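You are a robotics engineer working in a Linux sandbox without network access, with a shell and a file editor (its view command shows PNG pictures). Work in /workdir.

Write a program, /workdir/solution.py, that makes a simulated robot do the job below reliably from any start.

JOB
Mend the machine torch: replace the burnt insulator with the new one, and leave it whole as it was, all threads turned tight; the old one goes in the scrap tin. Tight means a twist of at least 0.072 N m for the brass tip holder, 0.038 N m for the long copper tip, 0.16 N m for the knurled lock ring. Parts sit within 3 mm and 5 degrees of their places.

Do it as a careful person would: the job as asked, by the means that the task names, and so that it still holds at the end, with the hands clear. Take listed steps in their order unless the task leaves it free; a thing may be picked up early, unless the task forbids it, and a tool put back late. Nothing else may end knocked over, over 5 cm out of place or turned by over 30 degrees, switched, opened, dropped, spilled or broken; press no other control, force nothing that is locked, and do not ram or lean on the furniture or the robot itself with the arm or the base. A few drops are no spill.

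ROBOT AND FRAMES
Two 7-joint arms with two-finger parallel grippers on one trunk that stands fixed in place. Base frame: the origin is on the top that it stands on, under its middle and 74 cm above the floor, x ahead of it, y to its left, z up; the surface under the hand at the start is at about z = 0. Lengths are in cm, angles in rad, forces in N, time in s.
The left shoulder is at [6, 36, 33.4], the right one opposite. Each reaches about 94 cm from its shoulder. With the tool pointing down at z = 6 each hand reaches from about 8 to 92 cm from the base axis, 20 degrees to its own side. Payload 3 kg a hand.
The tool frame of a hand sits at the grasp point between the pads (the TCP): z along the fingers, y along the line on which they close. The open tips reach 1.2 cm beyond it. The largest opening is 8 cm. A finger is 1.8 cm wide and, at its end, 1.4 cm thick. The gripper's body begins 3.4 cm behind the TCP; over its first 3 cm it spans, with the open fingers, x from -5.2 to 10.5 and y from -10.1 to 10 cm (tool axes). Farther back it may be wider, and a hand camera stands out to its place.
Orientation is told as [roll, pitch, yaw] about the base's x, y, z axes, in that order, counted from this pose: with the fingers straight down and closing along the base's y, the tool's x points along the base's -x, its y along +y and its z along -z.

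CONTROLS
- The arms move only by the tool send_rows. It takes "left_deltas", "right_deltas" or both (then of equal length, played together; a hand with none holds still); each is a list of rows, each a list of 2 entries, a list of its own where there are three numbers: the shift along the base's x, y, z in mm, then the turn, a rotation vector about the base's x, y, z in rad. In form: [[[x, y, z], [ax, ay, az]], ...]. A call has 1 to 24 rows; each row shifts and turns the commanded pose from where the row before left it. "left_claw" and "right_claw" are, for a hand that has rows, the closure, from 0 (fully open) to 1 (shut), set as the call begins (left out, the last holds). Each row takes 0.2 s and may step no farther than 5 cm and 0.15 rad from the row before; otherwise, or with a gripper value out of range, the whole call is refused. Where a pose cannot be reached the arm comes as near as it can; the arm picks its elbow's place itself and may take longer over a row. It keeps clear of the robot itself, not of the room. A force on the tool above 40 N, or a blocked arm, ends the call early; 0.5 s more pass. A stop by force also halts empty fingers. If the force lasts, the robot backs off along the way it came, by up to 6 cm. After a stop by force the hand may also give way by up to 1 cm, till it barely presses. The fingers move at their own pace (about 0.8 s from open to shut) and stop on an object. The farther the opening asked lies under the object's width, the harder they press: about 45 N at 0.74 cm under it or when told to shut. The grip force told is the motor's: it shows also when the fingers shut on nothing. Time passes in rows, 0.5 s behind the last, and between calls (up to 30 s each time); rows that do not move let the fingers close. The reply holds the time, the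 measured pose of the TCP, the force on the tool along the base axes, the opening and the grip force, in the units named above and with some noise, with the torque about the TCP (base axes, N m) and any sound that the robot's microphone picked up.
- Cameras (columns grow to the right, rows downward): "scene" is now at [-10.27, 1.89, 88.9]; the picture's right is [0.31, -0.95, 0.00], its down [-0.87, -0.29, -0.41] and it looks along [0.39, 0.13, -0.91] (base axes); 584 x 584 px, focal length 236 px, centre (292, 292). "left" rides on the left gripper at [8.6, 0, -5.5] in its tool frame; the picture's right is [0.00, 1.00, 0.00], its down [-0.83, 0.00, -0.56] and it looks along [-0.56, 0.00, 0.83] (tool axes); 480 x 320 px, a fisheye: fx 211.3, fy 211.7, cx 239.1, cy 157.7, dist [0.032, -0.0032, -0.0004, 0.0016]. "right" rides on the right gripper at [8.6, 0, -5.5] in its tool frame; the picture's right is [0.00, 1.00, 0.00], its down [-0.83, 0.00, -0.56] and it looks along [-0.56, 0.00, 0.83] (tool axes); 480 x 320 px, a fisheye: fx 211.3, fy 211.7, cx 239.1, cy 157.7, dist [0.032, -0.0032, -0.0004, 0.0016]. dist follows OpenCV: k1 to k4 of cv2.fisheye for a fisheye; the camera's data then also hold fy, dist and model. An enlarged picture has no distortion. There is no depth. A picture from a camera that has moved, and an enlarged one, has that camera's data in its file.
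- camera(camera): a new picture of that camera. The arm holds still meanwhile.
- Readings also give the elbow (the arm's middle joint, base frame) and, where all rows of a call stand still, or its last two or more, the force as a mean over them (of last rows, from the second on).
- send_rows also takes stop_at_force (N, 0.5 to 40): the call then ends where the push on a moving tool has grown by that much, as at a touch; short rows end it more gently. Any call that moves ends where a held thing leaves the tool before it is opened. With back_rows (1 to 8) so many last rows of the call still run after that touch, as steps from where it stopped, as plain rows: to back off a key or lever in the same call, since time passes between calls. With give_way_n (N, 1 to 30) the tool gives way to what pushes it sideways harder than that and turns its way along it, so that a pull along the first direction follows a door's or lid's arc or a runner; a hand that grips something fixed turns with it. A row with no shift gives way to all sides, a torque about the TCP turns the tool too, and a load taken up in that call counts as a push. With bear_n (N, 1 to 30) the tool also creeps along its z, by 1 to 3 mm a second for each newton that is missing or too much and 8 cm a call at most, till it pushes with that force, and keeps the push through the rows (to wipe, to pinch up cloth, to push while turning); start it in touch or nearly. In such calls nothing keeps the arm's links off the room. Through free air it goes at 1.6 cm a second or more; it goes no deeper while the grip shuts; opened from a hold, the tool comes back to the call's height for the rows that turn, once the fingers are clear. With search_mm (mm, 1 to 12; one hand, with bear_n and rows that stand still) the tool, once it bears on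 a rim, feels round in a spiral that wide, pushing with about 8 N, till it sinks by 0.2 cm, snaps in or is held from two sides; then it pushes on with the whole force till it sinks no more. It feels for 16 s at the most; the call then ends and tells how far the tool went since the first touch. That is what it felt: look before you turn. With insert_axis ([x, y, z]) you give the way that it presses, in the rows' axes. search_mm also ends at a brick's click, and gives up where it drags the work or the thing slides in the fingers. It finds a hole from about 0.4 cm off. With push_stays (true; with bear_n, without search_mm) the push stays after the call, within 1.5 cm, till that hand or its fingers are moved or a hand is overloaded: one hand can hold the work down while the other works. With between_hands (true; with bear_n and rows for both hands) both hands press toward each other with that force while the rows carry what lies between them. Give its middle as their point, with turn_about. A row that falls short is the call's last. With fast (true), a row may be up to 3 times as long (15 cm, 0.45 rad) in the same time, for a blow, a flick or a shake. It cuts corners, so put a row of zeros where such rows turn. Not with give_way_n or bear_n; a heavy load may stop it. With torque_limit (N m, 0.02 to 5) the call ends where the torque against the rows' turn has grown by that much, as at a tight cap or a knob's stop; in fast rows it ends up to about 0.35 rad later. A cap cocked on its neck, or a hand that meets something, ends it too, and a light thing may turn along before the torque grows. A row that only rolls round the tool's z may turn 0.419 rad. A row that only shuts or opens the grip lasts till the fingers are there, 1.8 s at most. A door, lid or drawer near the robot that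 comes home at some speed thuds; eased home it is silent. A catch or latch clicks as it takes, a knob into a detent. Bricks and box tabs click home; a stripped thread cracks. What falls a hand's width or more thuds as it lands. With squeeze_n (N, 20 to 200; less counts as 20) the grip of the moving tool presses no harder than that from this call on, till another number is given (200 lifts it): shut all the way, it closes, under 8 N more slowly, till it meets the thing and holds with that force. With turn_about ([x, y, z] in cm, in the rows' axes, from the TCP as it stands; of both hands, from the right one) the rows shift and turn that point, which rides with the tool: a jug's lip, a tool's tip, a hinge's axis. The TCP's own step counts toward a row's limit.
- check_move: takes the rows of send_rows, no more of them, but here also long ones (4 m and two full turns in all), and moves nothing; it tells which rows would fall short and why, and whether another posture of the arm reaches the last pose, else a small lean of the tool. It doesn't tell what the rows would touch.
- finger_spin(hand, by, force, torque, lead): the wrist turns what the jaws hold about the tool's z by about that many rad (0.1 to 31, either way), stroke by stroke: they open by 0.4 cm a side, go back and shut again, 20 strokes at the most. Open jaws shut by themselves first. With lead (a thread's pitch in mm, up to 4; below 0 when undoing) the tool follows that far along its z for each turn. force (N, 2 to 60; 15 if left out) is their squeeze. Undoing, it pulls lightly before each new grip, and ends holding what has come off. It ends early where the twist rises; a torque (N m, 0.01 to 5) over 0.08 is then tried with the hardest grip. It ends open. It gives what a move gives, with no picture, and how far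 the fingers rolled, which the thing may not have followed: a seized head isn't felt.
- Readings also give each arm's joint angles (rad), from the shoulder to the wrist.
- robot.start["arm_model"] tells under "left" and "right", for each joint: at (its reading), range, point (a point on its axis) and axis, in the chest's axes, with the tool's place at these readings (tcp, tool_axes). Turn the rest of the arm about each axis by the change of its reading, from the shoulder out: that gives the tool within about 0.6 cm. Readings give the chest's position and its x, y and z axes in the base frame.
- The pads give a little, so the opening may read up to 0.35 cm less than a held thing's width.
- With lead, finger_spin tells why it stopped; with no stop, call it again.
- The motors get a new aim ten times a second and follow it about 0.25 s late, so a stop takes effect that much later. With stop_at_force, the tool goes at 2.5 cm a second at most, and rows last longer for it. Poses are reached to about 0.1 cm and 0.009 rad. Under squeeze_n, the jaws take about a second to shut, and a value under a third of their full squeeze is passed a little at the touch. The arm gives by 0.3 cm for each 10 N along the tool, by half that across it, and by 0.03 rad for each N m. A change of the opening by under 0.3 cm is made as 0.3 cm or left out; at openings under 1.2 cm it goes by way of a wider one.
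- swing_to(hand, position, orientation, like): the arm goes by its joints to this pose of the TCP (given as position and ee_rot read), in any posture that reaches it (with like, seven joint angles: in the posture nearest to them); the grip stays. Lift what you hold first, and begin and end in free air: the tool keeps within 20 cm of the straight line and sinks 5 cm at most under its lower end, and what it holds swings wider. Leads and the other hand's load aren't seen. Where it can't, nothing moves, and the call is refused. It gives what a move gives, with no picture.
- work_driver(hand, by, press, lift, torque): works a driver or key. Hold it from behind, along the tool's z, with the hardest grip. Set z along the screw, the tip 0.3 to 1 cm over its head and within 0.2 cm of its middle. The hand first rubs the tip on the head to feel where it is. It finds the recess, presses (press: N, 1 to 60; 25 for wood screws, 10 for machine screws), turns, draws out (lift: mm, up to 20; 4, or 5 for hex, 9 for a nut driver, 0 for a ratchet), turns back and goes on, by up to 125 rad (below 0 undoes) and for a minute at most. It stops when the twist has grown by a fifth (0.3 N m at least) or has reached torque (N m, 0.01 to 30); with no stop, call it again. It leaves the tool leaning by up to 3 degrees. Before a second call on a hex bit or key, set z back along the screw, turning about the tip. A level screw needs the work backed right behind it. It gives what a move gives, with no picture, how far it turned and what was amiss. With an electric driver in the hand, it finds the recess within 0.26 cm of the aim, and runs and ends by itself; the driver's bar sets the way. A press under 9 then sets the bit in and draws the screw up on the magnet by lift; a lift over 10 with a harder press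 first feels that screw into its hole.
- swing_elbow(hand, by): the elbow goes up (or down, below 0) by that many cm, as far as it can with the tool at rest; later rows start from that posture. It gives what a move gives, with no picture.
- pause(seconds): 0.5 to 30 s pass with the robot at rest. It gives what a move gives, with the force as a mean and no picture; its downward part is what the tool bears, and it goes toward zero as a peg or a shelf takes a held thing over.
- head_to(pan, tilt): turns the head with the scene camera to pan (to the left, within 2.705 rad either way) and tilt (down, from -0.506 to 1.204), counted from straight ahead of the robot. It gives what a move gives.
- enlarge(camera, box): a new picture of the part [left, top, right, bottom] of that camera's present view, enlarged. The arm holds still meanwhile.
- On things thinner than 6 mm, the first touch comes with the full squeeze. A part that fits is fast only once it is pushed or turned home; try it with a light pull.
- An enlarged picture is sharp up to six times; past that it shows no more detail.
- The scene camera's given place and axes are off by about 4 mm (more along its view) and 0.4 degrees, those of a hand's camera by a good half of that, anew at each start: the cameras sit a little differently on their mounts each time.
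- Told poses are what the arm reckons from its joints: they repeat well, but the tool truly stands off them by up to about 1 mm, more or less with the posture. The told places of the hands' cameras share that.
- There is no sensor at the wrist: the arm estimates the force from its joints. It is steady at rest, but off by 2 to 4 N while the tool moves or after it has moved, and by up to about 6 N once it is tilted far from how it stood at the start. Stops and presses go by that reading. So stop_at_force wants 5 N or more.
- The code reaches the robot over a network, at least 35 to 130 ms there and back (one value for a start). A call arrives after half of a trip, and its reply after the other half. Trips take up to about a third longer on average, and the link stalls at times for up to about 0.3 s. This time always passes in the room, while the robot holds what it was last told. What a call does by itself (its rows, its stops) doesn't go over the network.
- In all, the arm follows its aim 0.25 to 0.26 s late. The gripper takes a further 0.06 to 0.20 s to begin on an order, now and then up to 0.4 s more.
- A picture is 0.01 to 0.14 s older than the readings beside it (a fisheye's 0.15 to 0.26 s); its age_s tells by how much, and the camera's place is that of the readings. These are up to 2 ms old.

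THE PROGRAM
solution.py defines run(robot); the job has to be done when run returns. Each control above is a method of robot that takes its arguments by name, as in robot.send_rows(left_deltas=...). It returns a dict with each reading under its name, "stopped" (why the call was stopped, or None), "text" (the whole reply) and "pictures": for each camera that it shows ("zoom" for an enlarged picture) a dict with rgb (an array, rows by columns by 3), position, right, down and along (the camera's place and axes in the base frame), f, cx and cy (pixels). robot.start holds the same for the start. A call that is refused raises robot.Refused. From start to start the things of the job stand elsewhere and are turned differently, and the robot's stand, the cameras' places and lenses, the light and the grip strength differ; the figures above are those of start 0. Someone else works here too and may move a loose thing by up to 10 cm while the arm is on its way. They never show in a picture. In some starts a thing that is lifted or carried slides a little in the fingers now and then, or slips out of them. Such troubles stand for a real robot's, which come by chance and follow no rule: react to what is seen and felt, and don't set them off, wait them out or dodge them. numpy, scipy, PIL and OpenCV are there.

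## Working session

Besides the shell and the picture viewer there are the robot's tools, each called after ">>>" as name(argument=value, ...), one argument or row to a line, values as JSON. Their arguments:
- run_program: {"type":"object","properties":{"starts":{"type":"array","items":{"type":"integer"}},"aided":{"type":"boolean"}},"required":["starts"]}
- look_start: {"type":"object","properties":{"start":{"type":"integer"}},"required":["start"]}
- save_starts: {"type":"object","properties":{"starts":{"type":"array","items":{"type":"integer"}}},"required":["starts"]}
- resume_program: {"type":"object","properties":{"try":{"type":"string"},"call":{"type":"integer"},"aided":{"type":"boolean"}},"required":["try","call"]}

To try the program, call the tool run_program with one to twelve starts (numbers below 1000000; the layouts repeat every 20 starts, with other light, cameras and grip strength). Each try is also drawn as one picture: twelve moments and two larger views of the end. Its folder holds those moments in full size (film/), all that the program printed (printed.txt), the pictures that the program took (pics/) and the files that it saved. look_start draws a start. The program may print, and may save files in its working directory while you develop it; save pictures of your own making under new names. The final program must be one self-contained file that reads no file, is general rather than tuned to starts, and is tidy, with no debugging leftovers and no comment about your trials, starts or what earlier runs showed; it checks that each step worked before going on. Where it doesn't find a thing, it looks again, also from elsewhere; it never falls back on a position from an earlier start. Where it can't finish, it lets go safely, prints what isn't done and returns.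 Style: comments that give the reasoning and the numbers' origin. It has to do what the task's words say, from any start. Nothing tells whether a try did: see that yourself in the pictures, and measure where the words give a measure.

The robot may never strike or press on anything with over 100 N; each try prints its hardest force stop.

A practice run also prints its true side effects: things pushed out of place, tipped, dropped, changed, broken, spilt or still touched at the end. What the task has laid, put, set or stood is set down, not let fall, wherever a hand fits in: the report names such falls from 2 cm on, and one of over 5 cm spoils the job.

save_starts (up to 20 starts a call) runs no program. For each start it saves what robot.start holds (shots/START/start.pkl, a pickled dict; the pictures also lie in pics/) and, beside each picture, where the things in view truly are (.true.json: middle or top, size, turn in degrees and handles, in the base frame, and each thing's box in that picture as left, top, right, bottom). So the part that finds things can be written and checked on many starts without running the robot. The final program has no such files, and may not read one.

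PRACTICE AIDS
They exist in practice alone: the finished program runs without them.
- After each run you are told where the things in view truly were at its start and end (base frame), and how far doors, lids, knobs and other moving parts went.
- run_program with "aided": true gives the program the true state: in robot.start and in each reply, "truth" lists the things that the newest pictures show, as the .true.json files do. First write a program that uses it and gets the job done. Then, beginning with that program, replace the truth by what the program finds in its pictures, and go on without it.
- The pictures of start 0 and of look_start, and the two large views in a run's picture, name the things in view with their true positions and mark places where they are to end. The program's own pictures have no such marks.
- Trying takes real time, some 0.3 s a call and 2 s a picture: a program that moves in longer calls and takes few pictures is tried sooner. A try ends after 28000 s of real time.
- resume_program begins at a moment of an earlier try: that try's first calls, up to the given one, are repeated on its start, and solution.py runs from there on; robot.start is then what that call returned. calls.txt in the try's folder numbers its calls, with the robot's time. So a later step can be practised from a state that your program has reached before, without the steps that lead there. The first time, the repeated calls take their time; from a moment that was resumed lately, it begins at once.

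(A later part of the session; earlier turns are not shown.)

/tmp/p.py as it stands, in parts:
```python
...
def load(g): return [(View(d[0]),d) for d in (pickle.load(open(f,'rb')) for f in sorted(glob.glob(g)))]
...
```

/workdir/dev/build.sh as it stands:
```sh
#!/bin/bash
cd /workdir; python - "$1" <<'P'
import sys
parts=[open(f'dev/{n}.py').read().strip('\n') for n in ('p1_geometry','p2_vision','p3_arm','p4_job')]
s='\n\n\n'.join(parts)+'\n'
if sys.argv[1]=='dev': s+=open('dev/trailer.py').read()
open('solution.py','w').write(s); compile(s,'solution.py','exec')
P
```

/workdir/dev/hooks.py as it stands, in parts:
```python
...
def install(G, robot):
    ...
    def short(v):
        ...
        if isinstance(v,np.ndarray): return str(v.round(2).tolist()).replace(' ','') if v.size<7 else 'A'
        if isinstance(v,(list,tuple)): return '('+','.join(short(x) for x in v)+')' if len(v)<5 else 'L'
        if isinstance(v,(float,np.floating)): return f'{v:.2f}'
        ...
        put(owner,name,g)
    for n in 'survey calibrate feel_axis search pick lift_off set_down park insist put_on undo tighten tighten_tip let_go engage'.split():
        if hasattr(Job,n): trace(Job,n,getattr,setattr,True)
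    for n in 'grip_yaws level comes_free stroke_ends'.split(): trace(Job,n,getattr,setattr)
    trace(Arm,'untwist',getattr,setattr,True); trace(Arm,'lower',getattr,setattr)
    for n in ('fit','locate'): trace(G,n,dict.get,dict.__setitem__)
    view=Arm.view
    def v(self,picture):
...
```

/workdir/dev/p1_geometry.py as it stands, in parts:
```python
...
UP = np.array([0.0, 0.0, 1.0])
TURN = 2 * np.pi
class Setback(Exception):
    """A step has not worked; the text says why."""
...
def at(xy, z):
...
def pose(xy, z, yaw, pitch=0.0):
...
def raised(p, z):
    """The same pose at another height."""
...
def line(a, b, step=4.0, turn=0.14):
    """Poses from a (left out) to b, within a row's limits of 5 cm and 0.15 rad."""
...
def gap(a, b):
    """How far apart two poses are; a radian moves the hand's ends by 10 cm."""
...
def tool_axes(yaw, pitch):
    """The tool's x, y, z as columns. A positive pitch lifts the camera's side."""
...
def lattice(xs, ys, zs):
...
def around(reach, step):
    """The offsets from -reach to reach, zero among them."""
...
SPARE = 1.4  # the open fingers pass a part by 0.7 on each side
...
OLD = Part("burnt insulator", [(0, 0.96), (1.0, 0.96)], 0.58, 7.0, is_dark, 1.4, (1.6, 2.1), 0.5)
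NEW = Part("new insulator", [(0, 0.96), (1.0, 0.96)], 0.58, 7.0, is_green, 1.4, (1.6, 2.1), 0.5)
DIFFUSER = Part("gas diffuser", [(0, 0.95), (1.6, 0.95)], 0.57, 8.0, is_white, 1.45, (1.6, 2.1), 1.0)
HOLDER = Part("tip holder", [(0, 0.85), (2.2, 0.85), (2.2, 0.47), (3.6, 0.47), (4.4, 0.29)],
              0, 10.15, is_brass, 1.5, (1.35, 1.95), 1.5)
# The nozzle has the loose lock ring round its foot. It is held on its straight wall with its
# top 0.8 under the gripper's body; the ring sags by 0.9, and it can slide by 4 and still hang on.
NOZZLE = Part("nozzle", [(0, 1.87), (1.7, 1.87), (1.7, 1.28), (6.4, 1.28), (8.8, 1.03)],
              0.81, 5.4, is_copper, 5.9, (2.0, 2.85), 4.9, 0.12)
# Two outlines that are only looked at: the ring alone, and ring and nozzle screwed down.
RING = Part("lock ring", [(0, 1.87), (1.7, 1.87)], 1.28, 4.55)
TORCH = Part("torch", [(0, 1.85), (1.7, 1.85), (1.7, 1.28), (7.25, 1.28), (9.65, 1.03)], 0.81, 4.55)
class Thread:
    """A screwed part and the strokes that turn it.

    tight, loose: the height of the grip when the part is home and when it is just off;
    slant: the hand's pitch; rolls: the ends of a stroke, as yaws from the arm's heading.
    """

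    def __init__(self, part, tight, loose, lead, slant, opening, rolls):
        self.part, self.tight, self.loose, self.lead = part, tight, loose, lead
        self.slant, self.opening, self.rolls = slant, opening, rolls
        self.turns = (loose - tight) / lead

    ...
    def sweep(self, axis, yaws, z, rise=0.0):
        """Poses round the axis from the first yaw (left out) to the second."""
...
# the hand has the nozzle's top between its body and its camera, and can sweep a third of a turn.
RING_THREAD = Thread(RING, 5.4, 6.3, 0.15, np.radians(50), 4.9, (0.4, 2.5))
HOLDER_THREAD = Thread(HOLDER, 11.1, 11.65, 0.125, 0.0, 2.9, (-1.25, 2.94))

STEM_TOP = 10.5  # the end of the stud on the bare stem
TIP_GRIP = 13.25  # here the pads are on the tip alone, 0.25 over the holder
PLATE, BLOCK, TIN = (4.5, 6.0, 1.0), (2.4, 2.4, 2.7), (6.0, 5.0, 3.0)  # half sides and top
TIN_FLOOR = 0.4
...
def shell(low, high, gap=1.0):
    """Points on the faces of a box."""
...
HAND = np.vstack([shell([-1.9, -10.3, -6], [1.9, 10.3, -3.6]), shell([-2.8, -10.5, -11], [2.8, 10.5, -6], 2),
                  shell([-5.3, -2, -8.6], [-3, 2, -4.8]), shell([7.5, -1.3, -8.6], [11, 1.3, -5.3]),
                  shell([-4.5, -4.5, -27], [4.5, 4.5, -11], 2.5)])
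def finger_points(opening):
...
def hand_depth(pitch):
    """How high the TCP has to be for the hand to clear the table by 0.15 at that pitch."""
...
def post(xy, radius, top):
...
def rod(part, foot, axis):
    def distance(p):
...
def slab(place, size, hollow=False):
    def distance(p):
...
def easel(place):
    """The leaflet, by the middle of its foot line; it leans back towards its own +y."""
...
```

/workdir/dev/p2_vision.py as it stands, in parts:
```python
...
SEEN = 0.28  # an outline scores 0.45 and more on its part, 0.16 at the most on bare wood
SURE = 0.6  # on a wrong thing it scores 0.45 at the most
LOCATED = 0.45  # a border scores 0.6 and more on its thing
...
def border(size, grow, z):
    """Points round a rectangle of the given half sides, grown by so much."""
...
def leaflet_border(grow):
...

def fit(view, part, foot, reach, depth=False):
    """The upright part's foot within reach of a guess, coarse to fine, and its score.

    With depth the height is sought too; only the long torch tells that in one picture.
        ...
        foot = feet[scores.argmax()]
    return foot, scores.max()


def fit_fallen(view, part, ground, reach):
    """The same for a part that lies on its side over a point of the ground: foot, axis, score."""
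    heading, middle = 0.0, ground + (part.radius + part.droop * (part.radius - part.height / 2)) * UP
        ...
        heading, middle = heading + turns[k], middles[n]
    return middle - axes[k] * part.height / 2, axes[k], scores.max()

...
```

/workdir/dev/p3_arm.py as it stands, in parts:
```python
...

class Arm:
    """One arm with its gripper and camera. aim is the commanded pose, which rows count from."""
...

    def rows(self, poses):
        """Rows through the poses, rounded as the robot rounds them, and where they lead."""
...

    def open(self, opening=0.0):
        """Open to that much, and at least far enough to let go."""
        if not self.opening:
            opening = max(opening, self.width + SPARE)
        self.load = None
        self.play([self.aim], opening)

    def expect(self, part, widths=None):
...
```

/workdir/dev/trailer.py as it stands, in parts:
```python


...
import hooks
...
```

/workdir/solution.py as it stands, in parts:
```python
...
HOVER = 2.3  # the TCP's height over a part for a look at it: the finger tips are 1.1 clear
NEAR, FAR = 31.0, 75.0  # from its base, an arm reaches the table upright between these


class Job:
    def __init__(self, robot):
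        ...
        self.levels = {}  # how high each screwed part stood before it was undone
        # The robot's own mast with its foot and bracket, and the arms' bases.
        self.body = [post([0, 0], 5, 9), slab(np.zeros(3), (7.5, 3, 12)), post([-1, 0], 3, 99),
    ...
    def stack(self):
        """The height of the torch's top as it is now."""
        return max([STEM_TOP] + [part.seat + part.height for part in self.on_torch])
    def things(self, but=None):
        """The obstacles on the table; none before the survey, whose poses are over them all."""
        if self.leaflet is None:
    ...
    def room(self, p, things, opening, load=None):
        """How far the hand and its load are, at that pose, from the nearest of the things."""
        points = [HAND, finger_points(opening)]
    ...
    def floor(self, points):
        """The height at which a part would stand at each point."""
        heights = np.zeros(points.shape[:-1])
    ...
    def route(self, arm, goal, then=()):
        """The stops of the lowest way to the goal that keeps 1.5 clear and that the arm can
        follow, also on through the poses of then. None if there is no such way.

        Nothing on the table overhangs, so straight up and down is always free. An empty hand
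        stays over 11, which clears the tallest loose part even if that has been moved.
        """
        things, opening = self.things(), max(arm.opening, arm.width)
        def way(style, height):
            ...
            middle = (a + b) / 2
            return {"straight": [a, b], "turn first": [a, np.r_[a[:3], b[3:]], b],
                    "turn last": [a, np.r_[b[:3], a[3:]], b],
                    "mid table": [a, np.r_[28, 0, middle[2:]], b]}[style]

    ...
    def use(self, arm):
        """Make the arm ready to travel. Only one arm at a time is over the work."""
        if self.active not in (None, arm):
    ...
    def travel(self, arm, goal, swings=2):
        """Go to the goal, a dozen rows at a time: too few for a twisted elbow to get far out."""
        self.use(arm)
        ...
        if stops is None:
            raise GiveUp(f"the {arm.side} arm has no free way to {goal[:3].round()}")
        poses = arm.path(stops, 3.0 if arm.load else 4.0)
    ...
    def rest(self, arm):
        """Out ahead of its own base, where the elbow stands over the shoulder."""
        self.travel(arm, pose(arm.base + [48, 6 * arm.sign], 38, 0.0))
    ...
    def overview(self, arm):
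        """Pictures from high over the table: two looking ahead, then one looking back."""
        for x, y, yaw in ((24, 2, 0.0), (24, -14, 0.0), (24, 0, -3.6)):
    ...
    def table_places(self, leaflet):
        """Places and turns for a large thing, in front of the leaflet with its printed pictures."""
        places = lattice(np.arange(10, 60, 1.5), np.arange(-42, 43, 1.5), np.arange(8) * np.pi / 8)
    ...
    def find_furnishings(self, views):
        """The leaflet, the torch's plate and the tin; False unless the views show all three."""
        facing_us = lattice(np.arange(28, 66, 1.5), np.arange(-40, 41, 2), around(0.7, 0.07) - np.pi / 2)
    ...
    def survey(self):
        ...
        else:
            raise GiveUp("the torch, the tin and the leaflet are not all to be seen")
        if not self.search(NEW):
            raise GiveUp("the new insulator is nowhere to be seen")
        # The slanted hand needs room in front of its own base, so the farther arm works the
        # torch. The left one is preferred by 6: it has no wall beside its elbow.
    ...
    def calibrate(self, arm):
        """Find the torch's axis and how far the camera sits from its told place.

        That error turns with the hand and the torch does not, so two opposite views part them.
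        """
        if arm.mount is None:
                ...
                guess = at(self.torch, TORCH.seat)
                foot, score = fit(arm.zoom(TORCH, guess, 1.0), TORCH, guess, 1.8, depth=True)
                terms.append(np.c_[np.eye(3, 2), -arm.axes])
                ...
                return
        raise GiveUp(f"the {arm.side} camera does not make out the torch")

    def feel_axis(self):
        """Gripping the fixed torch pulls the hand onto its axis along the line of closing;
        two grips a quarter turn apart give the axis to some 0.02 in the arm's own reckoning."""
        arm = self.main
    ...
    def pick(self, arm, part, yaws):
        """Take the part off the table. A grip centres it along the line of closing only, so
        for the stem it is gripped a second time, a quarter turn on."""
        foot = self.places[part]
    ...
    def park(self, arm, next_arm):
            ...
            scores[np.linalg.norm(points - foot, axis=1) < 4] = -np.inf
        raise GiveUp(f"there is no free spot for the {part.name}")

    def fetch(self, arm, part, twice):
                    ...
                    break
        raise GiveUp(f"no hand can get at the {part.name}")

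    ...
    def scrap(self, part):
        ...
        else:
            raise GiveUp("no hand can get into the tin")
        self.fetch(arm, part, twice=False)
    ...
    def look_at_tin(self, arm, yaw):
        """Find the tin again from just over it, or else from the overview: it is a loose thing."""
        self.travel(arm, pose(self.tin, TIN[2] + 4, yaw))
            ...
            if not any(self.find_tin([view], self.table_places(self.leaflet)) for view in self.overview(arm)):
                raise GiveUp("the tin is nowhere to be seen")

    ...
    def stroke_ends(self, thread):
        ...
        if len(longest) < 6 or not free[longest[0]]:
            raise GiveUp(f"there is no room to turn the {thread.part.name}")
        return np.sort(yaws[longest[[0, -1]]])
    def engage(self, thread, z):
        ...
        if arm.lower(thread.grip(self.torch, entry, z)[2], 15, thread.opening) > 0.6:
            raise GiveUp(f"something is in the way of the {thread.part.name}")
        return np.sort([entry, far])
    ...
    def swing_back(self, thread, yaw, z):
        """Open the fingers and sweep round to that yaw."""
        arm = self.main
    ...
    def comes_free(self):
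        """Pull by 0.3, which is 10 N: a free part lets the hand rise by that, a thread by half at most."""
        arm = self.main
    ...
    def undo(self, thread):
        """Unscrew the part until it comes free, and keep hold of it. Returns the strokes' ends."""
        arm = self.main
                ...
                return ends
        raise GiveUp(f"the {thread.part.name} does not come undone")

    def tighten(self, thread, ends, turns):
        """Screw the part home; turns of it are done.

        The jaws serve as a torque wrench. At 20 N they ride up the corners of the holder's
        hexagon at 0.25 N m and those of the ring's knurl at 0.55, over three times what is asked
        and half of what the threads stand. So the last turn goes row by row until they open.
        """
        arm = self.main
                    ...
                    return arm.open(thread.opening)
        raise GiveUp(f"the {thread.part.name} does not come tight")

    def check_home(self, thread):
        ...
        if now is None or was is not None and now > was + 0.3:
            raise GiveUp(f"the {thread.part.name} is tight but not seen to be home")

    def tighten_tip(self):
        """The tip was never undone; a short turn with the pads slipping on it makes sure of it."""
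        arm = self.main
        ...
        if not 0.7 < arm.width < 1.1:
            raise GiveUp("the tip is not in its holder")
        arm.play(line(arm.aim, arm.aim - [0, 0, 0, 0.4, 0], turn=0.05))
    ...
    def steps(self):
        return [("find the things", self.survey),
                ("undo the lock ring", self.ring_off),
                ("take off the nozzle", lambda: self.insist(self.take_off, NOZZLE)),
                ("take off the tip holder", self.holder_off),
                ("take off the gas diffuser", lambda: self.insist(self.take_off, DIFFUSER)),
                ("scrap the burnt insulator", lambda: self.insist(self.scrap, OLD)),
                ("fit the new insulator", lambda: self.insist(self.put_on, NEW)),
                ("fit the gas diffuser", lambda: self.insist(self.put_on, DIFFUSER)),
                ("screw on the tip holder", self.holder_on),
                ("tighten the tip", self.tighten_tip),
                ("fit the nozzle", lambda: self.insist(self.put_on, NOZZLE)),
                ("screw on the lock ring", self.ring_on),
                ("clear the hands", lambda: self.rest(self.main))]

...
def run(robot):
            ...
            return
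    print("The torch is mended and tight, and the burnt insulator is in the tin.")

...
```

```bash
cd /workdir && python - <<'P'
def sub(path, pairs):
    s=open(path).read()
    for a,b in pairs:
        assert s.count(a)==1,(path,a,s.count(a))
        s=s.replace(a,b)
    open(path,'w').write(s)
sub('dev/p3_arm.py',[('''    def open(self, opening=0.0):
        """Open to that much, and at least far enough to let go."""
        if not self.opening:
            opening = max(opening, self.width + SPARE)
        self.load = None
        self.play([self.aim], opening)
''','''    def open(self, opening=None):
        """Let go; if no opening is given, one that leaves the usual room round what is held."""
        self.load = None
        self.play([self.aim], opening or min(self.width + SPARE, 8.0))
'''),
('''    def rows(self, poses):''','''    def roll_range(self, xy):
        """The yaws that keep the wrist 0.3 from its stops, as (least, most)."""
        return self.heading(xy) + self.wrist + [0.3, -0.3]

    def may_reach(self, p):
        """A first, cheap test, by the wrist's place 21 behind the TCP."""
        least, most = self.roll_range(p)
        return least < p[3] < most and NEAR < self.reach(p[:3] - 21 * tool_axes(*p[3:])[:, 2]) < FAR

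    def rows(self, poses):'''),
('''class Arm:''','''NEAR, FAR = 31.0, 75.0  # from its base, an arm reaches the table upright between these


class Arm:'''),
])
P
cat > dev/p4_job.py <<'E'
# ---------------------------------------------------------------- the job

TRIES = 8
HOVER = 2.3  # the TCP's height over a part for a look at it: the finger tips are 1.1 clear
# The pitches at which the hand still gets its finger tips down to the table: the camera
# is in the way beyond the first, the box on the hand's back beyond the second.
LOW, HIGH = np.radians([-30, 50])
# What the hand does at a part, as (turn, pitch): one grip, or two a quarter turn apart.
ONCE, TWICE = [(0.0, 0.0)], [(turn, 0.0) for turn in np.linspace(0, np.pi / 2, 7)]


class Job:
    def __init__(self, robot):
        self.robot = robot
        self.arms = Arm(robot, "left"), Arm(robot, "right")
        self.main = self.helper = self.active = None
        self.torch = self.plate = self.leaflet = self.tin = None
        self.on_torch = {OLD, DIFFUSER, HOLDER, NOZZLE}
        self.places = {}  # the foot and the axis of each part that is off the torch and not in a hand
        # The robot's own mast with its foot and bracket, and the arms' bases.
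        self.body = [post([0, 0], 5, 9), slab(np.zeros(3), (7.5, 3, 12)), post([-1, 0], 3, 99),
                     *[post(arm.base - [3, 0], 11, 40) for arm in self.arms]]

    # ---- room to move

    @property
    def stack(self):
        """The height of the torch's top as it is now."""
        return max([STEM_TOP] + [part.seat + part.height for part in self.on_torch])

    def things(self, but=None):
        """The obstacles on the table; none before the survey, whose poses are over them all."""
        if self.leaflet is None:
            return []
        found = [easel(self.leaflet), slab(self.tin, TIN, hollow=True)]
        found += [rod(part, *place) for part, place in self.places.items() if part is not but]
        if but is not TORCH:
            found += [slab(self.plate, PLATE), slab(self.plate, BLOCK), post(self.torch, RING.radius, NECK_TOP),
                      post(self.torch, 1.3, self.stack)]
        return found

    def room(self, p, things, opening, load=None):
        """How far the hand and its load are, at that pose, from the nearest of the things."""
        points = np.vstack([HAND, finger_points(opening)]) @ tool_axes(*p[3:]).T
        if load:
            points = np.vstack([points, shell([-load.radius] * 2 + [-load.hang], [load.radius] * 2 + [0])])
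        return min([distance(p[:3] + points).min() for distance in things], default=99)

    def floor(self, points):
        """The height at which a part would stand at each point."""
        levels = (self.tin, TIN, TIN_FLOOR), (self.plate, PLATE, PLATE[2]), (self.plate, BLOCK, BLOCK[2])
        return np.max([z * (slab(place, size)(points * [1, 1, 0]) < 0) for place, size, z in levels], 0)

    def route(self, arm, goal, then=()):
        """The stops of the lowest way to the goal that keeps 1.5 clear and that the arm can
        follow, also on through the poses of then. None if there is no such way.

        Nothing on the table overhangs, so straight up and down is always free. An empty hand
        stays over 11, which clears the tallest loose part even if that has been moved.
        """
        things, opening = self.things(), max(arm.opening, arm.width)

        def way(style, height):
            a, b = raised(arm.aim, max(arm.aim[2], height)), raised(goal, max(goal[2], height))
            middle = (a + b) / 2
            return {"straight": [a, b], "turn first": [a, np.r_[a[:3], b[3:]], b],
                    "turn last": [a, np.r_[b[:3], a[3:]], b],
                    "mid table": [a, np.r_[28, 0, middle[2:4], 0], b]}[style]

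        def clear(stops):
            return all(self.room(p, things, opening, arm.load) > 1.5
                       for a, b in zip(stops, stops[1:]) for p in line(a, b, 2.0, 0.2))

        styles = ["straight", "turn first", "turn last", "mid table"]
        for height in np.arange(11, 42, 2.0):
            for style in [s for s in styles if clear(way(s, height))]:
                stops = way(style, height) + [goal]
                if arm.can(stops + list(then)):
                    return stops
                styles.remove(style)
        return None

    def use(self, arm):
        """Make the arm ready to travel. Only one arm at a time is over the work."""
        if self.active not in (None, arm):
            self.rest(self.active)
        self.active = arm
        if arm.twisted():
            arm.rise(self.stack + 8 + (arm.load.hang if arm.load else 0))  # a swing may sink by 5
            arm.untwist()

    def travel(self, arm, goal, swings=2):
        """Go to the goal, a dozen rows at a time: too few for a twisted elbow to get far out."""
        self.use(arm)
        stops = self.route(arm, goal)
        if stops is None:
            raise Setback(f"the {arm.side} arm has no free way to {goal[:3].round()}")
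        poses = arm.path(stops, 3.0 if arm.load else 4.0)
        for k in range(0, len(poses), 12):
            if k and swings and arm.twisted():
                return self.travel(arm, goal, swings - 1)
            arm.follow(poses[k:k + 12])

    def rest(self, arm):
        """Out ahead of its own base, where the elbow stands over the shoulder."""
        self.travel(arm, pose(arm.base + [48, 6 * arm.sign], 38, 0.0))

    def over_torch(self, arm, roll=0.0):
        self.travel(arm, pose(self.torch, self.stack + 3, arm.heading(self.torch) + roll))

    def grips(self, arm, part, point, series=ONCE, yaw=None, opening=None):
        """The poses in which the arm can go through a series of (turn, pitch) with its TCP at
        a point of the part, or as low over it as the hand gets. Empty if it cannot.

        The yaw that the series counts from is free unless it is given.
        """
        yaws = arm.heading(point) + around(4, np.pi / 24) if yaw is None else yaw + TURN * np.arange(-2, 3)
        heights = [max(point[2], self.floor(point) + hand_depth(pitch)) for _, pitch in series]
        options = [[pose(point, z, y + turn, pitch) for z, (turn, pitch) in zip(heights, series)] for y in yaws]
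        things, scores = self.things(but=part) + self.body, np.full(len(yaws), -np.inf)
        for k, poses in enumerate(options):
            if all(map(arm.may_reach, poses)):
                room = min(self.room(p, things, opening or part.opening) for p in poses)
                # Room counts up to 2.5; beyond that the yaw nearest to the wrist's middle wins.
                if room > 0.4:
                    scores[k] = min(room, 2.5) - 0.25 * abs(np.mean(poses, 0)[3] - arm.heading(point))
        while scores.max() > -np.inf:
            k = scores.argmax()
            self.use(arm)
            if self.route(arm, raised(options[k][0], heights[0] + 4), options[k]):
                return options[k]
            scores[np.abs(yaws - yaws[k]) < 0.6] = -np.inf
        return []

    # ---- finding things

    def overview(self, arm):
        """Pictures from high over the table: two looking ahead, then one looking back."""
        for x, y, yaw in ((24, 2, 0.0), (24, -14, 0.0), (24, 0, -3.6)):
            self.travel(arm, pose([x, y * arm.sign], 36, yaw * arm.sign))
            yield arm.look()

    def find_tin(self, views, places):
        tin, score = locate(views, is_red, border(TIN, -0.8, TIN[2]), border(TIN, 1.2, TIN[2] / 2), places)
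        if score > LOCATED:
            self.tin = tin
        return score > LOCATED

    def table_places(self, leaflet):
        """Places and turns for a large thing, in front of the leaflet with its printed pictures."""
        places = lattice(np.arange(10, 60, 1.5), np.arange(-42, 43, 1.5), np.arange(8) * np.pi / 8)
        return places[easel(leaflet)(places * [1, 1, 0]) > 3]

    def find_furnishings(self, views):
        """The leaflet, the torch's plate and the tin; False unless the views show all three."""
        facing_us = lattice(np.arange(28, 66, 1.5), np.arange(-40, 41, 2), around(0.7, 0.07) - np.pi / 2)
        leaflet, score = locate(views, is_white, leaflet_border(-0.9), leaflet_border(0.9), facing_us)
        places = self.table_places(leaflet)
        plate, plate_score = locate(views, is_blue, border(PLATE, -0.7, PLATE[2]),
                                    border(PLATE, 1.0, PLATE[2] / 2), places)
        if min(score, plate_score) < LOCATED or not self.find_tin(views, places):
            return False
        self.leaflet, self.plate, self.torch = leaflet, plate, plate[:2].copy()
        return True

    def look_round(self):
        for arm in self.arms[::-1]:
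            views = []
            for view in self.overview(arm):
                views.append(view)
                if len(views) > 1 and self.find_furnishings(views):
                    return
        raise Setback("the torch, the tin and the leaflet are not all to be seen")

    def calibrate(self, arm):
        """Find the torch's axis and how far the camera sits from its told place.

        That error turns with the hand and the torch does not, so two opposite views part them.
        """
        if arm.mount is None:
            next(self.overview(arm))
        for rolls in ((1.5, -1.6), (-0.3, -3.1)):
            terms, feet, scores = [], [], []
            for roll in rolls:
                self.over_torch(arm, roll * arm.sign)
                guess = at(self.torch, TORCH.seat)
                foot, score = fit(arm.zoom(TORCH, guess, 1.0), TORCH, guess, 1.8, depth=True)
                terms.append(np.c_[np.eye(3, 2), -arm.axes])
                feet.append(foot - TORCH.seat * UP)
                scores.append(score)
            solution = np.linalg.lstsq(np.vstack(terms), np.hstack(feet), rcond=None)[0]
            if min(scores) > SEEN:
                self.torch, arm.eye_error = solution[:2], arm.eye_error + solution[2:]
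                self.plate[:2] = self.torch
                return
        raise Setback(f"the {arm.side} camera does not make out the torch")

    def feel_axis(self):
        """Gripping the fixed torch pulls the hand onto its axis along the line of closing;
        two grips a quarter turn apart give the axis to some 0.02 in the arm's own reckoning."""
        arm = self.main
        self.over_torch(arm, arm.sign * np.pi / 4)
        arm.lower(NOZZLE.seat + NOZZLE.hold, 12, NOZZLE.opening)
        for roll in (0, -arm.sign * np.pi / 2):
            arm.go(pose(self.torch, arm.aim[2], arm.aim[3] + roll))
            arm.shut()
            arm.expect(NOZZLE)
            closing = arm.axes[:2, 1]
            self.torch = self.torch + closing * (closing @ (arm.pos[:2] - self.torch))
            arm.open(NOZZLE.opening)
        arm.rise(self.stack + 3)

    def sightings(self, part):
        """Look all over the table with one hand's camera and then the other's. Yields
        (score, foot, axis) for each patch of the part's colour, read as upright and as fallen."""
        points = lattice(np.arange(-6, 70, 0.4), np.arange(-56, 56, 0.4), [0])
        points[:, 2] = self.floor(points) + part.height / 2
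        reach = 1.2 + part.height / 3  # the patch may be anywhere along the part
        for arm in sorted(self.arms, key=lambda a: a is not self.active):
            for view in self.overview(arm):
                for _, spot in zip(range(3), spots(view, part, points, self.things() + self.body)):
                    ground = at(spot, self.floor(spot))
                    close = arm.zoom(part, ground, reach + part.height / 3)
                    yield max(fit_upright(close, part, ground, reach), fit_fallen(close, part, ground, reach),
                              key=lambda found: found[0])

    def search(self, part):
        """Find the part on the table; False if it is nowhere to be seen."""
        self.places.pop(part, None)
        best = SEEN
        for score, foot, axis in self.sightings(part):
            if score > best:
                best, place = score, (foot, axis)
            if best > SURE:
                break
        if best > SEEN:
            self.places[part] = place
        return best > SEEN

    def sits(self, part, z, slack):
        """Whether the part is seen on the torch with its foot at z, from one of three sides."""
        arm = self.main
        for roll in (0, -1.0, 1.0):
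            self.over_torch(arm, roll)
            found, score = level(arm.zoom(part, at(self.torch, part.seat), 1.0), part, self.torch)
            if score > SEEN and abs(found - z) < slack:
                return True
        return False

    # ---- taking and putting

    def pick(self, arm, part, poses, widths=None):
        """Take the part off the table. A grip centres it along the line of closing only, so
        for the stem it is gripped a second time, a quarter turn on."""
        foot, axis = self.places[part]
        first, last, opening = poses[0], poses[-1], (widths or part.widths)[1] + SPARE
        self.travel(arm, raised(first, foot[2] + part.height + HOVER))
        if axis is UP and not first[4]:  # only then does the camera see it past the fingers
            score, foot, _ = fit_upright(arm.zoom(part, foot, 1.2), part, foot, 1.5)
            if score < SEEN:
                raise Setback(f"the {part.name} is not where it was")
            arm.go(pose(foot, *arm.aim[2:]))
        if arm.lower(first[2], 8, opening) > 0.6:
            raise Setback(f"something is in the way of the {part.name}")
        arm.shut()
        centre = arm.pos
        if last is not first:
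            arm.expect(part)
            arm.open(opening)
            arm.go(pose(centre, *last[2:]))
            arm.shut()
        arm.expect(part, widths)
        del self.places[part]
        arm.load, arm.offset = part, (centre - arm.pos) @ arm.axes[:, 0]
        arm.rise(arm.aim[2] + 3, step=1.0)

    def lift_off(self, part):
        """Draw the part off the torch with the main hand."""
        arm = self.main
        if part is HOLDER:
            self.undo(HOLDER_THREAD)
        else:
            self.over_torch(arm)
            arm.centre(arm.aim)
            arm.lower(part.seat + part.hold, 10, part.opening)
            arm.shut()
            arm.expect(part)
        self.on_torch.remove(part)
        arm.load, arm.offset = part, 0.0
        arm.rise(self.stack + part.hang + 1.5, step=1.0)

    def set_down(self, arm, goal):
        """Lower the load at that pose until it bears, which it should 0.3 before the hand stops."""
        part = arm.load
        self.travel(arm, raised(goal, goal[2] + part.sag + 1.0))
        arm.lower(goal[2] - 0.3, 6)
        arm.open()
        self.places[part] = at(goal, self.floor(goal[:3])), UP
        arm.rise(self.places[part][0][2] + part.height + HOVER)

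    def park(self, arm, next_arm, series=None, hold=None):
        """Put the arm's load on a free spot of the table that next_arm reaches too. The spot has
        room for the series (see grips), whose first pose puts it down, with the TCP at hold."""
        part = arm.load
        series = series or (TWICE if arm is self.main else ONCE)
        points = lattice(np.arange(13, 48), np.arange(-34, 35), [0])
        room = np.min([distance(points) for distance in self.things() + self.body + [slab(self.tin, TIN)]], 0)
        # The hand sweeps a circle of 11 at a height that only the torch and the nozzle reach.
        tall = [self.torch] + [foot for other, (foot, _) in self.places.items() if NOZZLE in (other, part)]
        apart = np.array([np.linalg.norm(points[:, :2] - xy[:2], axis=1) for xy in tall])
        scores = np.minimum(room, 7) + np.minimum(apart.min(0), 14) - 0.1 * apart[0]
        scores += np.minimum(np.linalg.norm(points, axis=1) - 21, 0)  # the arms shy away from the mast
        for a in self.arms:
            # Well within the reach of the arms that need it, and well off the other's base.
            near, far = (NEAR + 5, FAR - 13) if a in (arm, next_arm) else (NEAR - 4, 99)
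            scores += 2 * np.minimum(a.reach(points) - near, 0) + np.minimum(far - a.reach(points), 0)
        for _ in range(20):
            foot = points[scores.argmax()]
            poses = self.grips(arm, part, at(foot, hold or part.hold), series)
            if poses:
                return self.set_down(arm, poses[0])
            scores[np.linalg.norm(points - foot, axis=1) < 4] = -np.inf
        raise Setback(f"there is no free spot for the {part.name}")

    def ways_to_move(self, part):
        """The grips that may move a part as it stands or lies, the most useful first: the point,
        yaw and pitch, the widths, and the series and height for putting it down again."""
        foot, axis = self.places[part]
        if axis is UP:
            for pitch in (0.0, HIGH / 2, LOW, HIGH):
                yield foot + part.hold * UP, None, pitch, None, [(0.0, pitch)] if pitch else None, None
            return
        # A fallen part is gripped across its middle, and stood up by pitching the hand through a
        # quarter turn. For the table to allow that, the hand has to lean over its top end first.
        middle, top = foot + axis * part.height / 2, np.arctan2(axis[1], axis[0])
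        steady = 0.7 * np.arctan(2 * part.radius / part.height)  # from this tilt it settles on its foot
        for side, pitch in ((1, LOW), (-1, HIGH), (1, 0.0)):
            upright = pitch + side * (np.pi / 2 + part.droop)
            end = next(p for p in np.linspace(upright, 0, 50) if hand_depth(p) < max(part.height / 2, 1.8))
            if abs(upright - end) < steady:
                yield middle, top + np.pi * (side > 0), pitch, None, [(0.0, end)], part.height / 2 - 0.2
        # Where there is no room for that, any grip will do to lay it where there is.
        for turn, pitch in [(turn, pitch) for pitch in (0.0, HIGH / 2, LOW) for turn in (0, 1, -1, 2)]:
            widths = (part.height - 0.4, part.height + 0.3) if turn % 2 else None  # end to end
            if not widths or widths[1] + SPARE < 8:
                turn *= np.pi / 2
                yield middle, top + np.pi - turn, pitch, widths, [(0.0, pitch), (turn, LOW)], part.radius

    def move(self, part, next_arm):
        """Bring a part that next_arm cannot take as it is to a better spot, with whichever arm can."""
        fallen = self.places[part][1] is not UP
        for point, yaw, pitch, widths, series, hold in self.ways_to_move(part):
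            for arm in sorted(self.arms, key=lambda a: a is not next_arm):
                poses = self.grips(arm, part, point, [(0.0, pitch)], yaw, widths and widths[1] + SPARE)
                if poses:
                    self.pick(arm, part, poses, widths)
                    if fallen:
                        arm.rise(self.stack + 3)  # it sticks out sideways
                    self.park(arm, next_arm, series, hold)
                    if fallen and not self.search(part):
                        raise Setback(f"the {part.name} has rolled away")
                    return
        raise Setback(f"no hand can get at the {part.name}")

    def fetch(self, arm, part, series):
        """End with the part upright in that arm's hand, wherever it is now."""
        if part in self.on_torch:
            self.lift_off(part)
            if arm is self.main:
                return
            self.park(self.main, arm)
        for _ in range(4):
            foot, axis = self.places[part]
            poses = axis is UP and self.grips(arm, part, foot + part.hold * UP, series)
            if poses:
                return self.pick(arm, part, poses)
            self.move(part, arm)
        raise Setback(f"the {arm.side} hand cannot take the {part.name}")

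    def look_at_tin(self, arm, yaw):
        """Find the tin again from just over it, or else from the overview: it is a loose thing."""
        self.travel(arm, pose(self.tin, TIN[2] + 4, yaw))
        nearby = self.tin + lattice(around(3, 1), around(3, 1), around(0.4, 0.2))
        if not self.find_tin([arm.look()], nearby):
            if not any(self.find_tin([view], self.table_places(self.leaflet)) for view in self.overview(arm)):
                raise Setback("the tin is nowhere to be seen")

    def grip_in_tin(self, arm, part):
        poses = self.grips(arm, part, at(self.tin, TIN_FLOOR + part.hold))
        return poses[0] if poses else None

    # ---- threads

    def stroke_ends(self, thread):
        """The yaw at which the hand comes down round the part, and the other end of the longest
        stroke that has room and that the arm can make."""
        arm = self.main
        yaws = arm.heading(self.torch) - arm.sign * np.linspace(*thread.rolls, 25)
        grips = [thread.grip(self.torch, yaw, thread.tight) for yaw in yaws]
        things = self.things(but=TORCH) + self.body
        free = [self.room(p, things, thread.opening) > 2 for p in grips]
        spans = [(a, b) for a in range(25) for b in range(a + 5, 25) if all(free[a:b + 1])]
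        while spans:
            a, b = max(spans, key=lambda span: span[1] - span[0])
            way = [pose(self.torch, self.stack + 4, yaws[a]), raised(grips[a], self.stack + 4)]
            if arm.can(way + grips[a:b:3] + [grips[b]]):
                return yaws[a], yaws[b]
            spans = [(c, d) for c, d in spans if max(abs(c - a), abs(d - b)) > 2]
        raise Setback(f"there is no room to turn the {thread.part.name}")

    def engage(self, thread, z):
        """Come down round the part from above. Returns the lowest and highest yaw of a stroke."""
        arm = self.main
        self.over_torch(arm)
        entry, far = self.stroke_ends(thread)
        grip = thread.grip(self.torch, entry, z)
        arm.go(pose(self.torch, self.stack + 4, entry))
        arm.go(raised(grip, self.stack + 4))
        if arm.lower(grip[2], 15, thread.opening) > 0.6:
            raise Setback(f"something is in the way of the {thread.part.name}")
        return np.sort([entry, far])

    def disengage(self, thread, ends):
        """Leave the part the way the hand came in."""
        arm = self.main
        entry = ends[::-arm.sign][0]
        arm.open(thread.opening)
        self.swing_back(thread, entry, thread.loose)
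        arm.rise(self.stack + 4, step=2.5)
        arm.go(pose(self.torch, arm.aim[2], entry))

    def swing_back(self, thread, yaw, z):
        """Open the fingers and sweep round to that yaw."""
        arm = self.main
        arm.follow([arm.aim] + thread.sweep(self.torch, [arm.aim[3], yaw], z), thread.opening)

    def comes_free(self):
        """Pull by 0.3, which is 10 N: a free part lets the hand rise by that, a thread by half at most."""
        arm = self.main
        held, before = arm.aim, arm.pos[2]
        arm.play([raised(held, held[2] + 0.3)] * 2)
        free = arm.pos[2] - before > 0.17
        arm.play([held])
        return free

    def undo(self, thread):
        """Unscrew the part until it comes free, and keep hold of it. Returns the strokes' ends."""
        arm = self.main
        ends = self.engage(thread, thread.tight)
        stroke = (ends[1] - ends[0]) / TURN
        for turns in np.arange(0, thread.turns + 3, stroke):
            z = min(thread.tight + turns * thread.lead, thread.loose)
            self.swing_back(thread, ends[0], z)
            arm.shut(30)  # the jaws then pass 0.4 N m on the holder and 0.8 on the ring
            arm.expect(thread.part)
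            arm.play(thread.sweep(self.torch, ends, z, stroke * thread.lead))
            if turns + stroke > thread.turns - 0.6 and self.comes_free():
                return ends
        raise Setback(f"the {thread.part.name} does not come undone")

    def tighten(self, thread, ends, turns):
        """Screw the part home; turns of it are done.

        The jaws serve as a torque wrench. At 20 N they ride up the corners of the holder's
        hexagon at 0.25 N m and those of the ring's knurl at 0.55, over three times what is asked
        and half of what the threads stand. So the last turn goes row by row until they open.
        """
        arm = self.main
        stroke = (ends[1] - ends[0]) / TURN
        for turns in np.arange(turns, thread.turns + 3, stroke):
            z = max(thread.loose - turns * thread.lead, thread.tight + 0.05)
            self.swing_back(thread, ends[1], z)
            arm.shut(20)
            arm.expect(thread.part)
            # Aiming 0.1 low presses the part with 3 N, so that its thread takes.
            poses = thread.sweep(self.torch, ends[::-1], z - 0.1, -stroke * thread.lead * (turns < thread.turns))
            quick = int(np.clip((thread.turns - 0.7 - turns) / stroke, 0, 1) * len(poses))
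            arm.play(poses[:quick])
            narrowest = arm.width
            for p in poses[quick:]:
                if not arm.play([p]):
                    break
                narrowest = min(narrowest, arm.width)
                if arm.width > narrowest + 0.07:  # half the way from a flat to a corner of the knurl
                    return
        raise Setback(f"the {thread.part.name} does not come tight")

    # ---- the steps

    def survey(self, part):
        left = self.arms[0]
        self.rest(left)
        self.look_round()
        if not self.search(part):
            raise Setback(f"the {part.name} is nowhere to be seen")
        # The slanted hand needs room in front of its own base, so the farther arm works the
        # torch. The left one is preferred by 6: it has no wall beside its elbow.
        self.helper, self.main = sorted(self.arms, key=lambda a: a.reach(self.torch) + 6 * (a is left))
        for arm in (self.helper, self.main):
            self.calibrate(arm)
        self.feel_axis()

    def unscrew(self, thread):
        self.disengage(thread, self.undo(thread))

    def take_off(self, part):
        """The part waits on the table, or stays where it has landed."""
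        if part in self.on_torch:
            self.lift_off(part)
            self.park(self.main, self.main)

    def scrap(self, part):
        """Lay the part on the tin's floor and see that it lies there."""
        if part not in self.places or slab(self.tin, TIN)(self.places[part][0]) > 0:
            arm = next((a for a in (self.main, self.helper) if self.grip_in_tin(a, part) is not None), None)
            if arm is None:
                raise Setback("no hand can get into the tin")
            self.fetch(arm, part, ONCE)
            goal = self.grip_in_tin(arm, part)
            if goal is not None:
                self.look_at_tin(arm, goal[3])
            if goal is None or np.linalg.norm(self.tin[:2] - goal[:2]) > 1.5:
                raise Setback("the tin is not where it was")
            self.set_down(arm, pose(self.tin, *goal[2:]))
            self.look_at_tin(arm, goal[3])
            foot = self.places[part][0]
            score, foot, _ = fit_upright(arm.zoom(part, foot, 2.0), part, foot, 2.0)
            if score < SEEN or slab(self.tin, TIN)(foot) > 0:
                raise Setback(f"the {part.name} is not seen in the tin")

    def put_on(self, part):
        """Lower the part over the stem onto its seat; the holder also takes its thread."""
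        arm = self.main
        self.fetch(arm, part, TWICE)
        height = self.stack + part.hang + 1.5
        self.travel(arm, pose(self.torch, height, arm.heading(self.torch)))
        ends = np.sort(self.stroke_ends(HOLDER_THREAD))[::-1] if part is HOLDER else [arm.aim[3]]
        arm.go(pose(self.torch, height, ends[0]))
        arm.centre(pose(self.torch - arm.offset * tool_axes(ends[0], 0)[:2, 0], height - 1, ends[0]))
        # A part that meets a rim stops 1.4 or more over its seat; 14 N is less than the grip holds.
        if arm.lower(part.seat + part.hold - 0.1, 14) > 1.0:
            raise Setback(f"the {part.name} does not go down onto its seat")
        if part is HOLDER:
            arm.play(HOLDER_THREAD.sweep(self.torch, ends, arm.aim[2], -0.08))
            if self.comes_free():
                raise Setback(f"the {part.name} does not take its thread")
        arm.open(part.opening)
        self.on_torch.add(part)
        arm.rise(self.stack + 3)
        if not self.sits(part, part.seat, 0.55):  # a picture tells the height to 0.3
            raise Setback(f"the {part.name} is not seen on its seat")

    def screw_home(self, thread):
        """A jammed thread feels tight too, but leaves its part too high."""
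        ends = self.engage(thread, thread.loose)
        self.tighten(thread, ends, thread.started)
        self.disengage(thread, ends)
        rise = thread.loose - thread.tight
        if not self.sits(thread.part, thread.home, 0.6 * rise):
            raise Setback(f"the {thread.part.name} is tight but not seen to be home")

    def tighten_tip(self, _):
        """The tip was never undone; a short turn with the pads slipping on it makes sure of it."""
        arm = self.main
        self.over_torch(arm)
        arm.lower(TIP_GRIP, 10, 2.4)
        arm.shut(20)
        if not 0.7 < arm.width < 1.1:
            raise Setback("the tip is not in its holder")
        arm.play(line(arm.aim, arm.aim - [0, 0, 0, 0.4, 0], turn=0.05))
        arm.open()
        arm.rise(self.stack + 3)

    def steps(self):
        return [("find the things", self.survey, NEW),
                ("undo the lock ring", self.unscrew, RING_THREAD),
                ("take off the nozzle", self.take_off, NOZZLE),
                ("take off the tip holder", self.take_off, HOLDER),
                ("take off the gas diffuser", self.take_off, DIFFUSER),
                ("scrap the burnt insulator", self.scrap, OLD),
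                ("fit the new insulator", self.put_on, NEW),
                ("fit the gas diffuser", self.put_on, DIFFUSER),
                ("fit the tip holder", self.put_on, HOLDER),
                ("tighten the tip holder", self.screw_home, HOLDER_THREAD),
                ("tighten the tip", self.tighten_tip, None),
                ("fit the nozzle", self.put_on, NOZZLE),
                ("tighten the lock ring", self.screw_home, RING_THREAD),
                ("clear the hands", lambda _: self.rest(self.main), None)]

    # ---- setbacks

    def withdraw(self):
        """Put down what is held, open the fingers and draw the hand back."""
        arm = self.active
        if arm.load:
            arm.rise(self.stack + arm.load.hang + 1.5, step=1.0)
            self.park(arm, arm)
        if not arm.opening:
            arm.open()
        arm.rise(max(self.stack + 3, min(arm.aim[2] + 4, 42)), step=2.5)
        self.rest(arm)

    def recover(self, part):
        """Withdraw, and find out where the part is now, if the step is about a loose part."""
        arm = self.active
        loose = isinstance(part, Part) and self.main is not None
        # What slips right over the stem mostly falls back onto it.
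        on_stem = loose and not (arm.load or part in self.on_torch) and gap(arm.aim, pose(self.torch, *arm.aim[2:])) < 1.5
        self.withdraw()
        if loose:
            self.places.pop(part, None)
            self.on_torch.add(part)
            if not (on_stem and self.sits(part, part.seat, 0.8)) and self.search(part):
                self.on_torch.remove(part)

    def insist(self, step, subject):
        """Repeat a step until it has worked. Returns the last setback if it never does."""
        setback = None
        for _ in range(TRIES):
            try:
                if setback:
                    self.recover(subject)
                return step(subject)
            except (Setback, self.robot.Refused) as why:
                setback = why
        return setback


def run(robot):
    job = Job(robot)
    steps = job.steps()
    for k, (_, step, subject) in enumerate(steps):
        setback = job.insist(step, subject)
        if setback:
            job.insist(lambda _: job.withdraw(), None)
            print(f"Stopped, as {setback}. Not done: {', '.join(name for name, *_ in steps[k:])}.")
            return
    print("The torch is mended and tight, and the burnt insulator is in the tin.")
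E
python - <<'P'
def sub(path, pairs):
    s=open(path).read()
    for a,b in pairs:
        assert s.count(a)==1,(path,a,s.count(a))
        s=s.replace(a,b)
    open(path,'w').write(s)
sub('/workdir/dev/p1_geometry.py',[
('''(1.7, 1.87)], 1.28, 4.55)''','''(1.7, 1.87)], 1.28, 4.55, widths=(3.4, 4.1))'''),
('''    tight, loose: the height of the grip when the part is home and when it is just off;
''','''    home: the height of its foot when it is tight; tight, loose: the height of the grip then
    and when it is just off; started: the turns made in putting it on;
'''),
('''part, tight, loose, lead, slant, opening, rolls):
        self.part, self.tight, self.loose, self.lead = part, tight, loose, lead
        self.slant, self.opening, self.rolls = slant, opening, rolls
''','''part, home, tight, loose, lead, started, slant, opening, rolls):
        self.part, self.home, self.tight, self.loose, self.lead = part, home, tight, loose, lead
        self.started, self.slant, self.opening, self.rolls = started, slant, opening, rolls
'''),
("Thread(RING, 5.4, 6.3, 0.15, np","Thread(RING, 4.55, 5.4, 6.3, 0.15, 0.0, np"),
("Thread(HOLDER, 11.1, 11.65, 0.125, 0.0,","Thread(HOLDER, 9.6, 11.1, 11.65, 0.125, 0.67, 0.0,"),
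("STEM_TOP = 10.5  # the end of the stud on the bare stem","NECK_TOP, STEM_TOP = 7.1, 10.5  # how high the lock ring may sit, and the end of the stud on the bare stem"),
])
sub('/workdir/dev/p2_vision.py',[
('''def fit(view, part, foot, reach, depth=False):
    """The upright part's foot within reach of a guess, coarse to fine, and its score.
''','''def fit_upright(view, part, foot, reach, depth=False):
    """Score, foot and axis of the upright part within reach of a guess, sought coarse to fine.
'''),
("    return foot, scores.max()\n","    return scores.max(), foot, UP\n"),
("over a point of the ground: foot, axis, score.","within reach of a point of the ground."),
("    return middle - axes[k] * part.height / 2, axes[k], scores.max()","    return scores.max(), middle - axes[k] * part.height / 2, axes[k]"),
])
sub('/workdir/dev/p4_job.py',[("foot, score = fit(arm.zoom(TORCH, guess, 1.0), TORCH, guess, 1.8, depth=True)","score, foot, _ = fit_upright(arm.zoom(TORCH, guess, 1.0), TORCH, guess, 1.8, depth=True)")])
sub('/workdir/dev/hooks.py',[
("'survey calibrate feel_axis search pick lift_off set_down park insist put_on undo tighten tighten_tip let_go engage'","'survey calibrate feel_axis search pick lift_off set_down park move insist recover scrap put_on undo tighten tighten_tip engage'"),
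("'grip_yaws level comes_free stroke_ends'","'grips sits comes_free stroke_ends'"),
("for n in ('fit','locate')","for n in ('fit_upright','fit_fallen','level','locate')"),
("if len(v)<5 else 'L'","if len(v)<4 else 'L'+short(v[0])"),
])
P
sed -i "s/m=re.match(r'# level \\\\w+ -> (.\*)',l)/m=re.match(r'# level .* -> \\\\((.*)',l)/; s/m=re.match(r'# fit .\*,(\[\\\\d.\]+)\\\\)\$',l)/m=re.match(r'# fit_upright .* -> \\\\(([-\\\\d.]+),',l)/" dev/sum.py; grep -n "re.match" dev/sum.py; dev/build.sh dev && python -c "import solution"
```

```text
11:        m=re.match(r'# lower [\d.]+ 14 -> (.*)',l)
13:        m=re.match(r'# level .* -> \((.*)',l)
15:        m=re.match(r'# fit_upright .* -> \(([-\d.]+),',l)
17:        m=re.match(r'# locate .*,([\d.]+)\)$',l)
```

```bash
cd /workdir && python - <<'P'
def sub(path, pairs):
    s=open(path).read()
    for a,b in pairs:
        assert s.count(a)==1,(path,a,s.count(a))
        s=s.replace(a,b)
    open(path,'w').write(s)
sub('/workdir/dev/p4_job.py',[
('''    def survey(self, part):''','''    def survey(self, _):'''),
('''        if not self.search(part):
            raise Setback(f"the {part.name} is nowhere to be seen")
        # The slanted''','''        if not self.search(NEW):
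            raise Setback(f"the {NEW.name} is nowhere to be seen")
        # The slanted'''),
('self.survey, NEW)','self.survey, None)'),
("        loose = isinstance(part, Part) and self.main is not None\n","        loose = isinstance(part, Part)\n"),
('''        self.travel(arm, raised(first, foot[2] + part.height + HOVER))
''','''        arm.open(opening)
        self.travel(arm, raised(first, foot[2] + part.height + HOVER))
'''),
("arm.lower(first[2], 8, opening) > 0.6","arm.lower(first[2], 8) > 0.6"),
])
P
cat > dev/tweak.py <<'E'
# practice only: made-up slips to exercise the recovery code
import numpy as np
MODE=dict(slip=1.0, absent=0.25)
def install(G, robot):
    Job, Arm = G['Job'], G['Arm']
    rng=np.random.default_rng(int(np.sum(robot.start['pictures']['left']['rgb'].astype(np.int64))))
    st=dict(left=None)
    absent=rng.random()<MODE['absent']
    insist=Job.insist
    def ins(self,step,subject):
        st['left']=None
        if isinstance(subject,G['Part']):
            if absent and subject in self.on_torch:
                robot.note('ABSENT search',subject.name,[round(float(s[0]),2) for s in self.sightings(subject)])
            if rng.random()<MODE['slip']: st['left']=int(rng.integers(3,22))
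        r=insist(self,step,subject)
        if absent and isinstance(subject,G['Part']) and subject not in self.on_torch and not r:
            robot.note('ABSENT sits',subject.name); self.sits(subject,subject.seat,0.8)
        return r
    Job.insist=ins
    play=Arm.play
    def pl(self,poses,opening=None,**o):
        if self.load and st['left'] is not None and not o:
            if st['left']>=len(poses): st['left']-=len(poses)
            else:
                k=st['left']; st['left']=None
                if k>1: play(self,poses[:k-1])
                part=self.load; self.load=None
                robot.note('SLIP',part.name,self.aim.round(1))
                play(self,poses[max(k-1,0):k+3],self.width+0.5)
                self.load=part; self.shut()
                return play(self,poses[k+3:])
        return play(self,poses,opening,**o)
    Arm.play=pl
E
dev/build.sh dev
python - <<'P'
import sys,time,pickle; sys.path.insert(0,'/workdir')
from solution import *
print(len(HAND),[round(hand_depth(np.radians(a)),2) for a in (-40,-35,-30,0,25,50,55,60,67)])
pic,pos,axes,w,truth,ee,wood=pickle.load(open('/workdir/runs/026_start55/v326.pkl','rb'))
v=View(pic,axes@ee,wood)
pts=lattice(np.arange(-6,70,.4),np.arange(-56,56,.4),[2.2])
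t=time.time(); print(list(spots(v,HOLDER,pts,[post([27,-7],1.9,10.5),rod(NOZZLE,np.array([33,7.,0]),UP)])),time.time()-t)
t=time.time(); print(fit_fallen(v,HOLDER,np.array([29,-25,0.]),2.7),time.time()-t,truth['hol'],truth.get('tip'))
t=time.time(); print(fit_upright(v,HOLDER,np.array([29,-25,0.]),2.7),time.time()-t)
P
```

```text
782 [np.float64(3.16), np.float64(2.12), np.float64(1.64), np.float64(1.35), np.float64(1.62), np.float64(1.61), np.float64(1.74), np.float64(2.34), np.float64(3.15)]
[array([30.8,  7.2,  2.2]), array([ 28.4, -24.4,   2.2])] 0.037047624588012695
(np.float64(0.612137198312645), array([ 28.11719566, -24.43467644,   0.85      ]), array([ 0.60582016, -0.79560162, -0.        ])) 0.33777332305908203 {'name': 'brass tip holder', 'centre': [28.8, -25.5, 0.8], 'size': [1.6, 1.8, 2.2], 'yaw': 38.0, 'tilt': 90, 'foot_top_z': [-0.4, 2.0]} {'name': 'long copper tip', 'centre': [29.9, -27.0, 0.8], 'size': [1.0, 1.0, 2.9], 'yaw': 38.0, 'tilt': 90, 'foot_top_z': [0.1, 1.5]}
(np.float64(0.4409874775059692), array([ 28.96 , -24.895,   0.   ]), array([0., 0., 1.])) 0.1305093765258789
```

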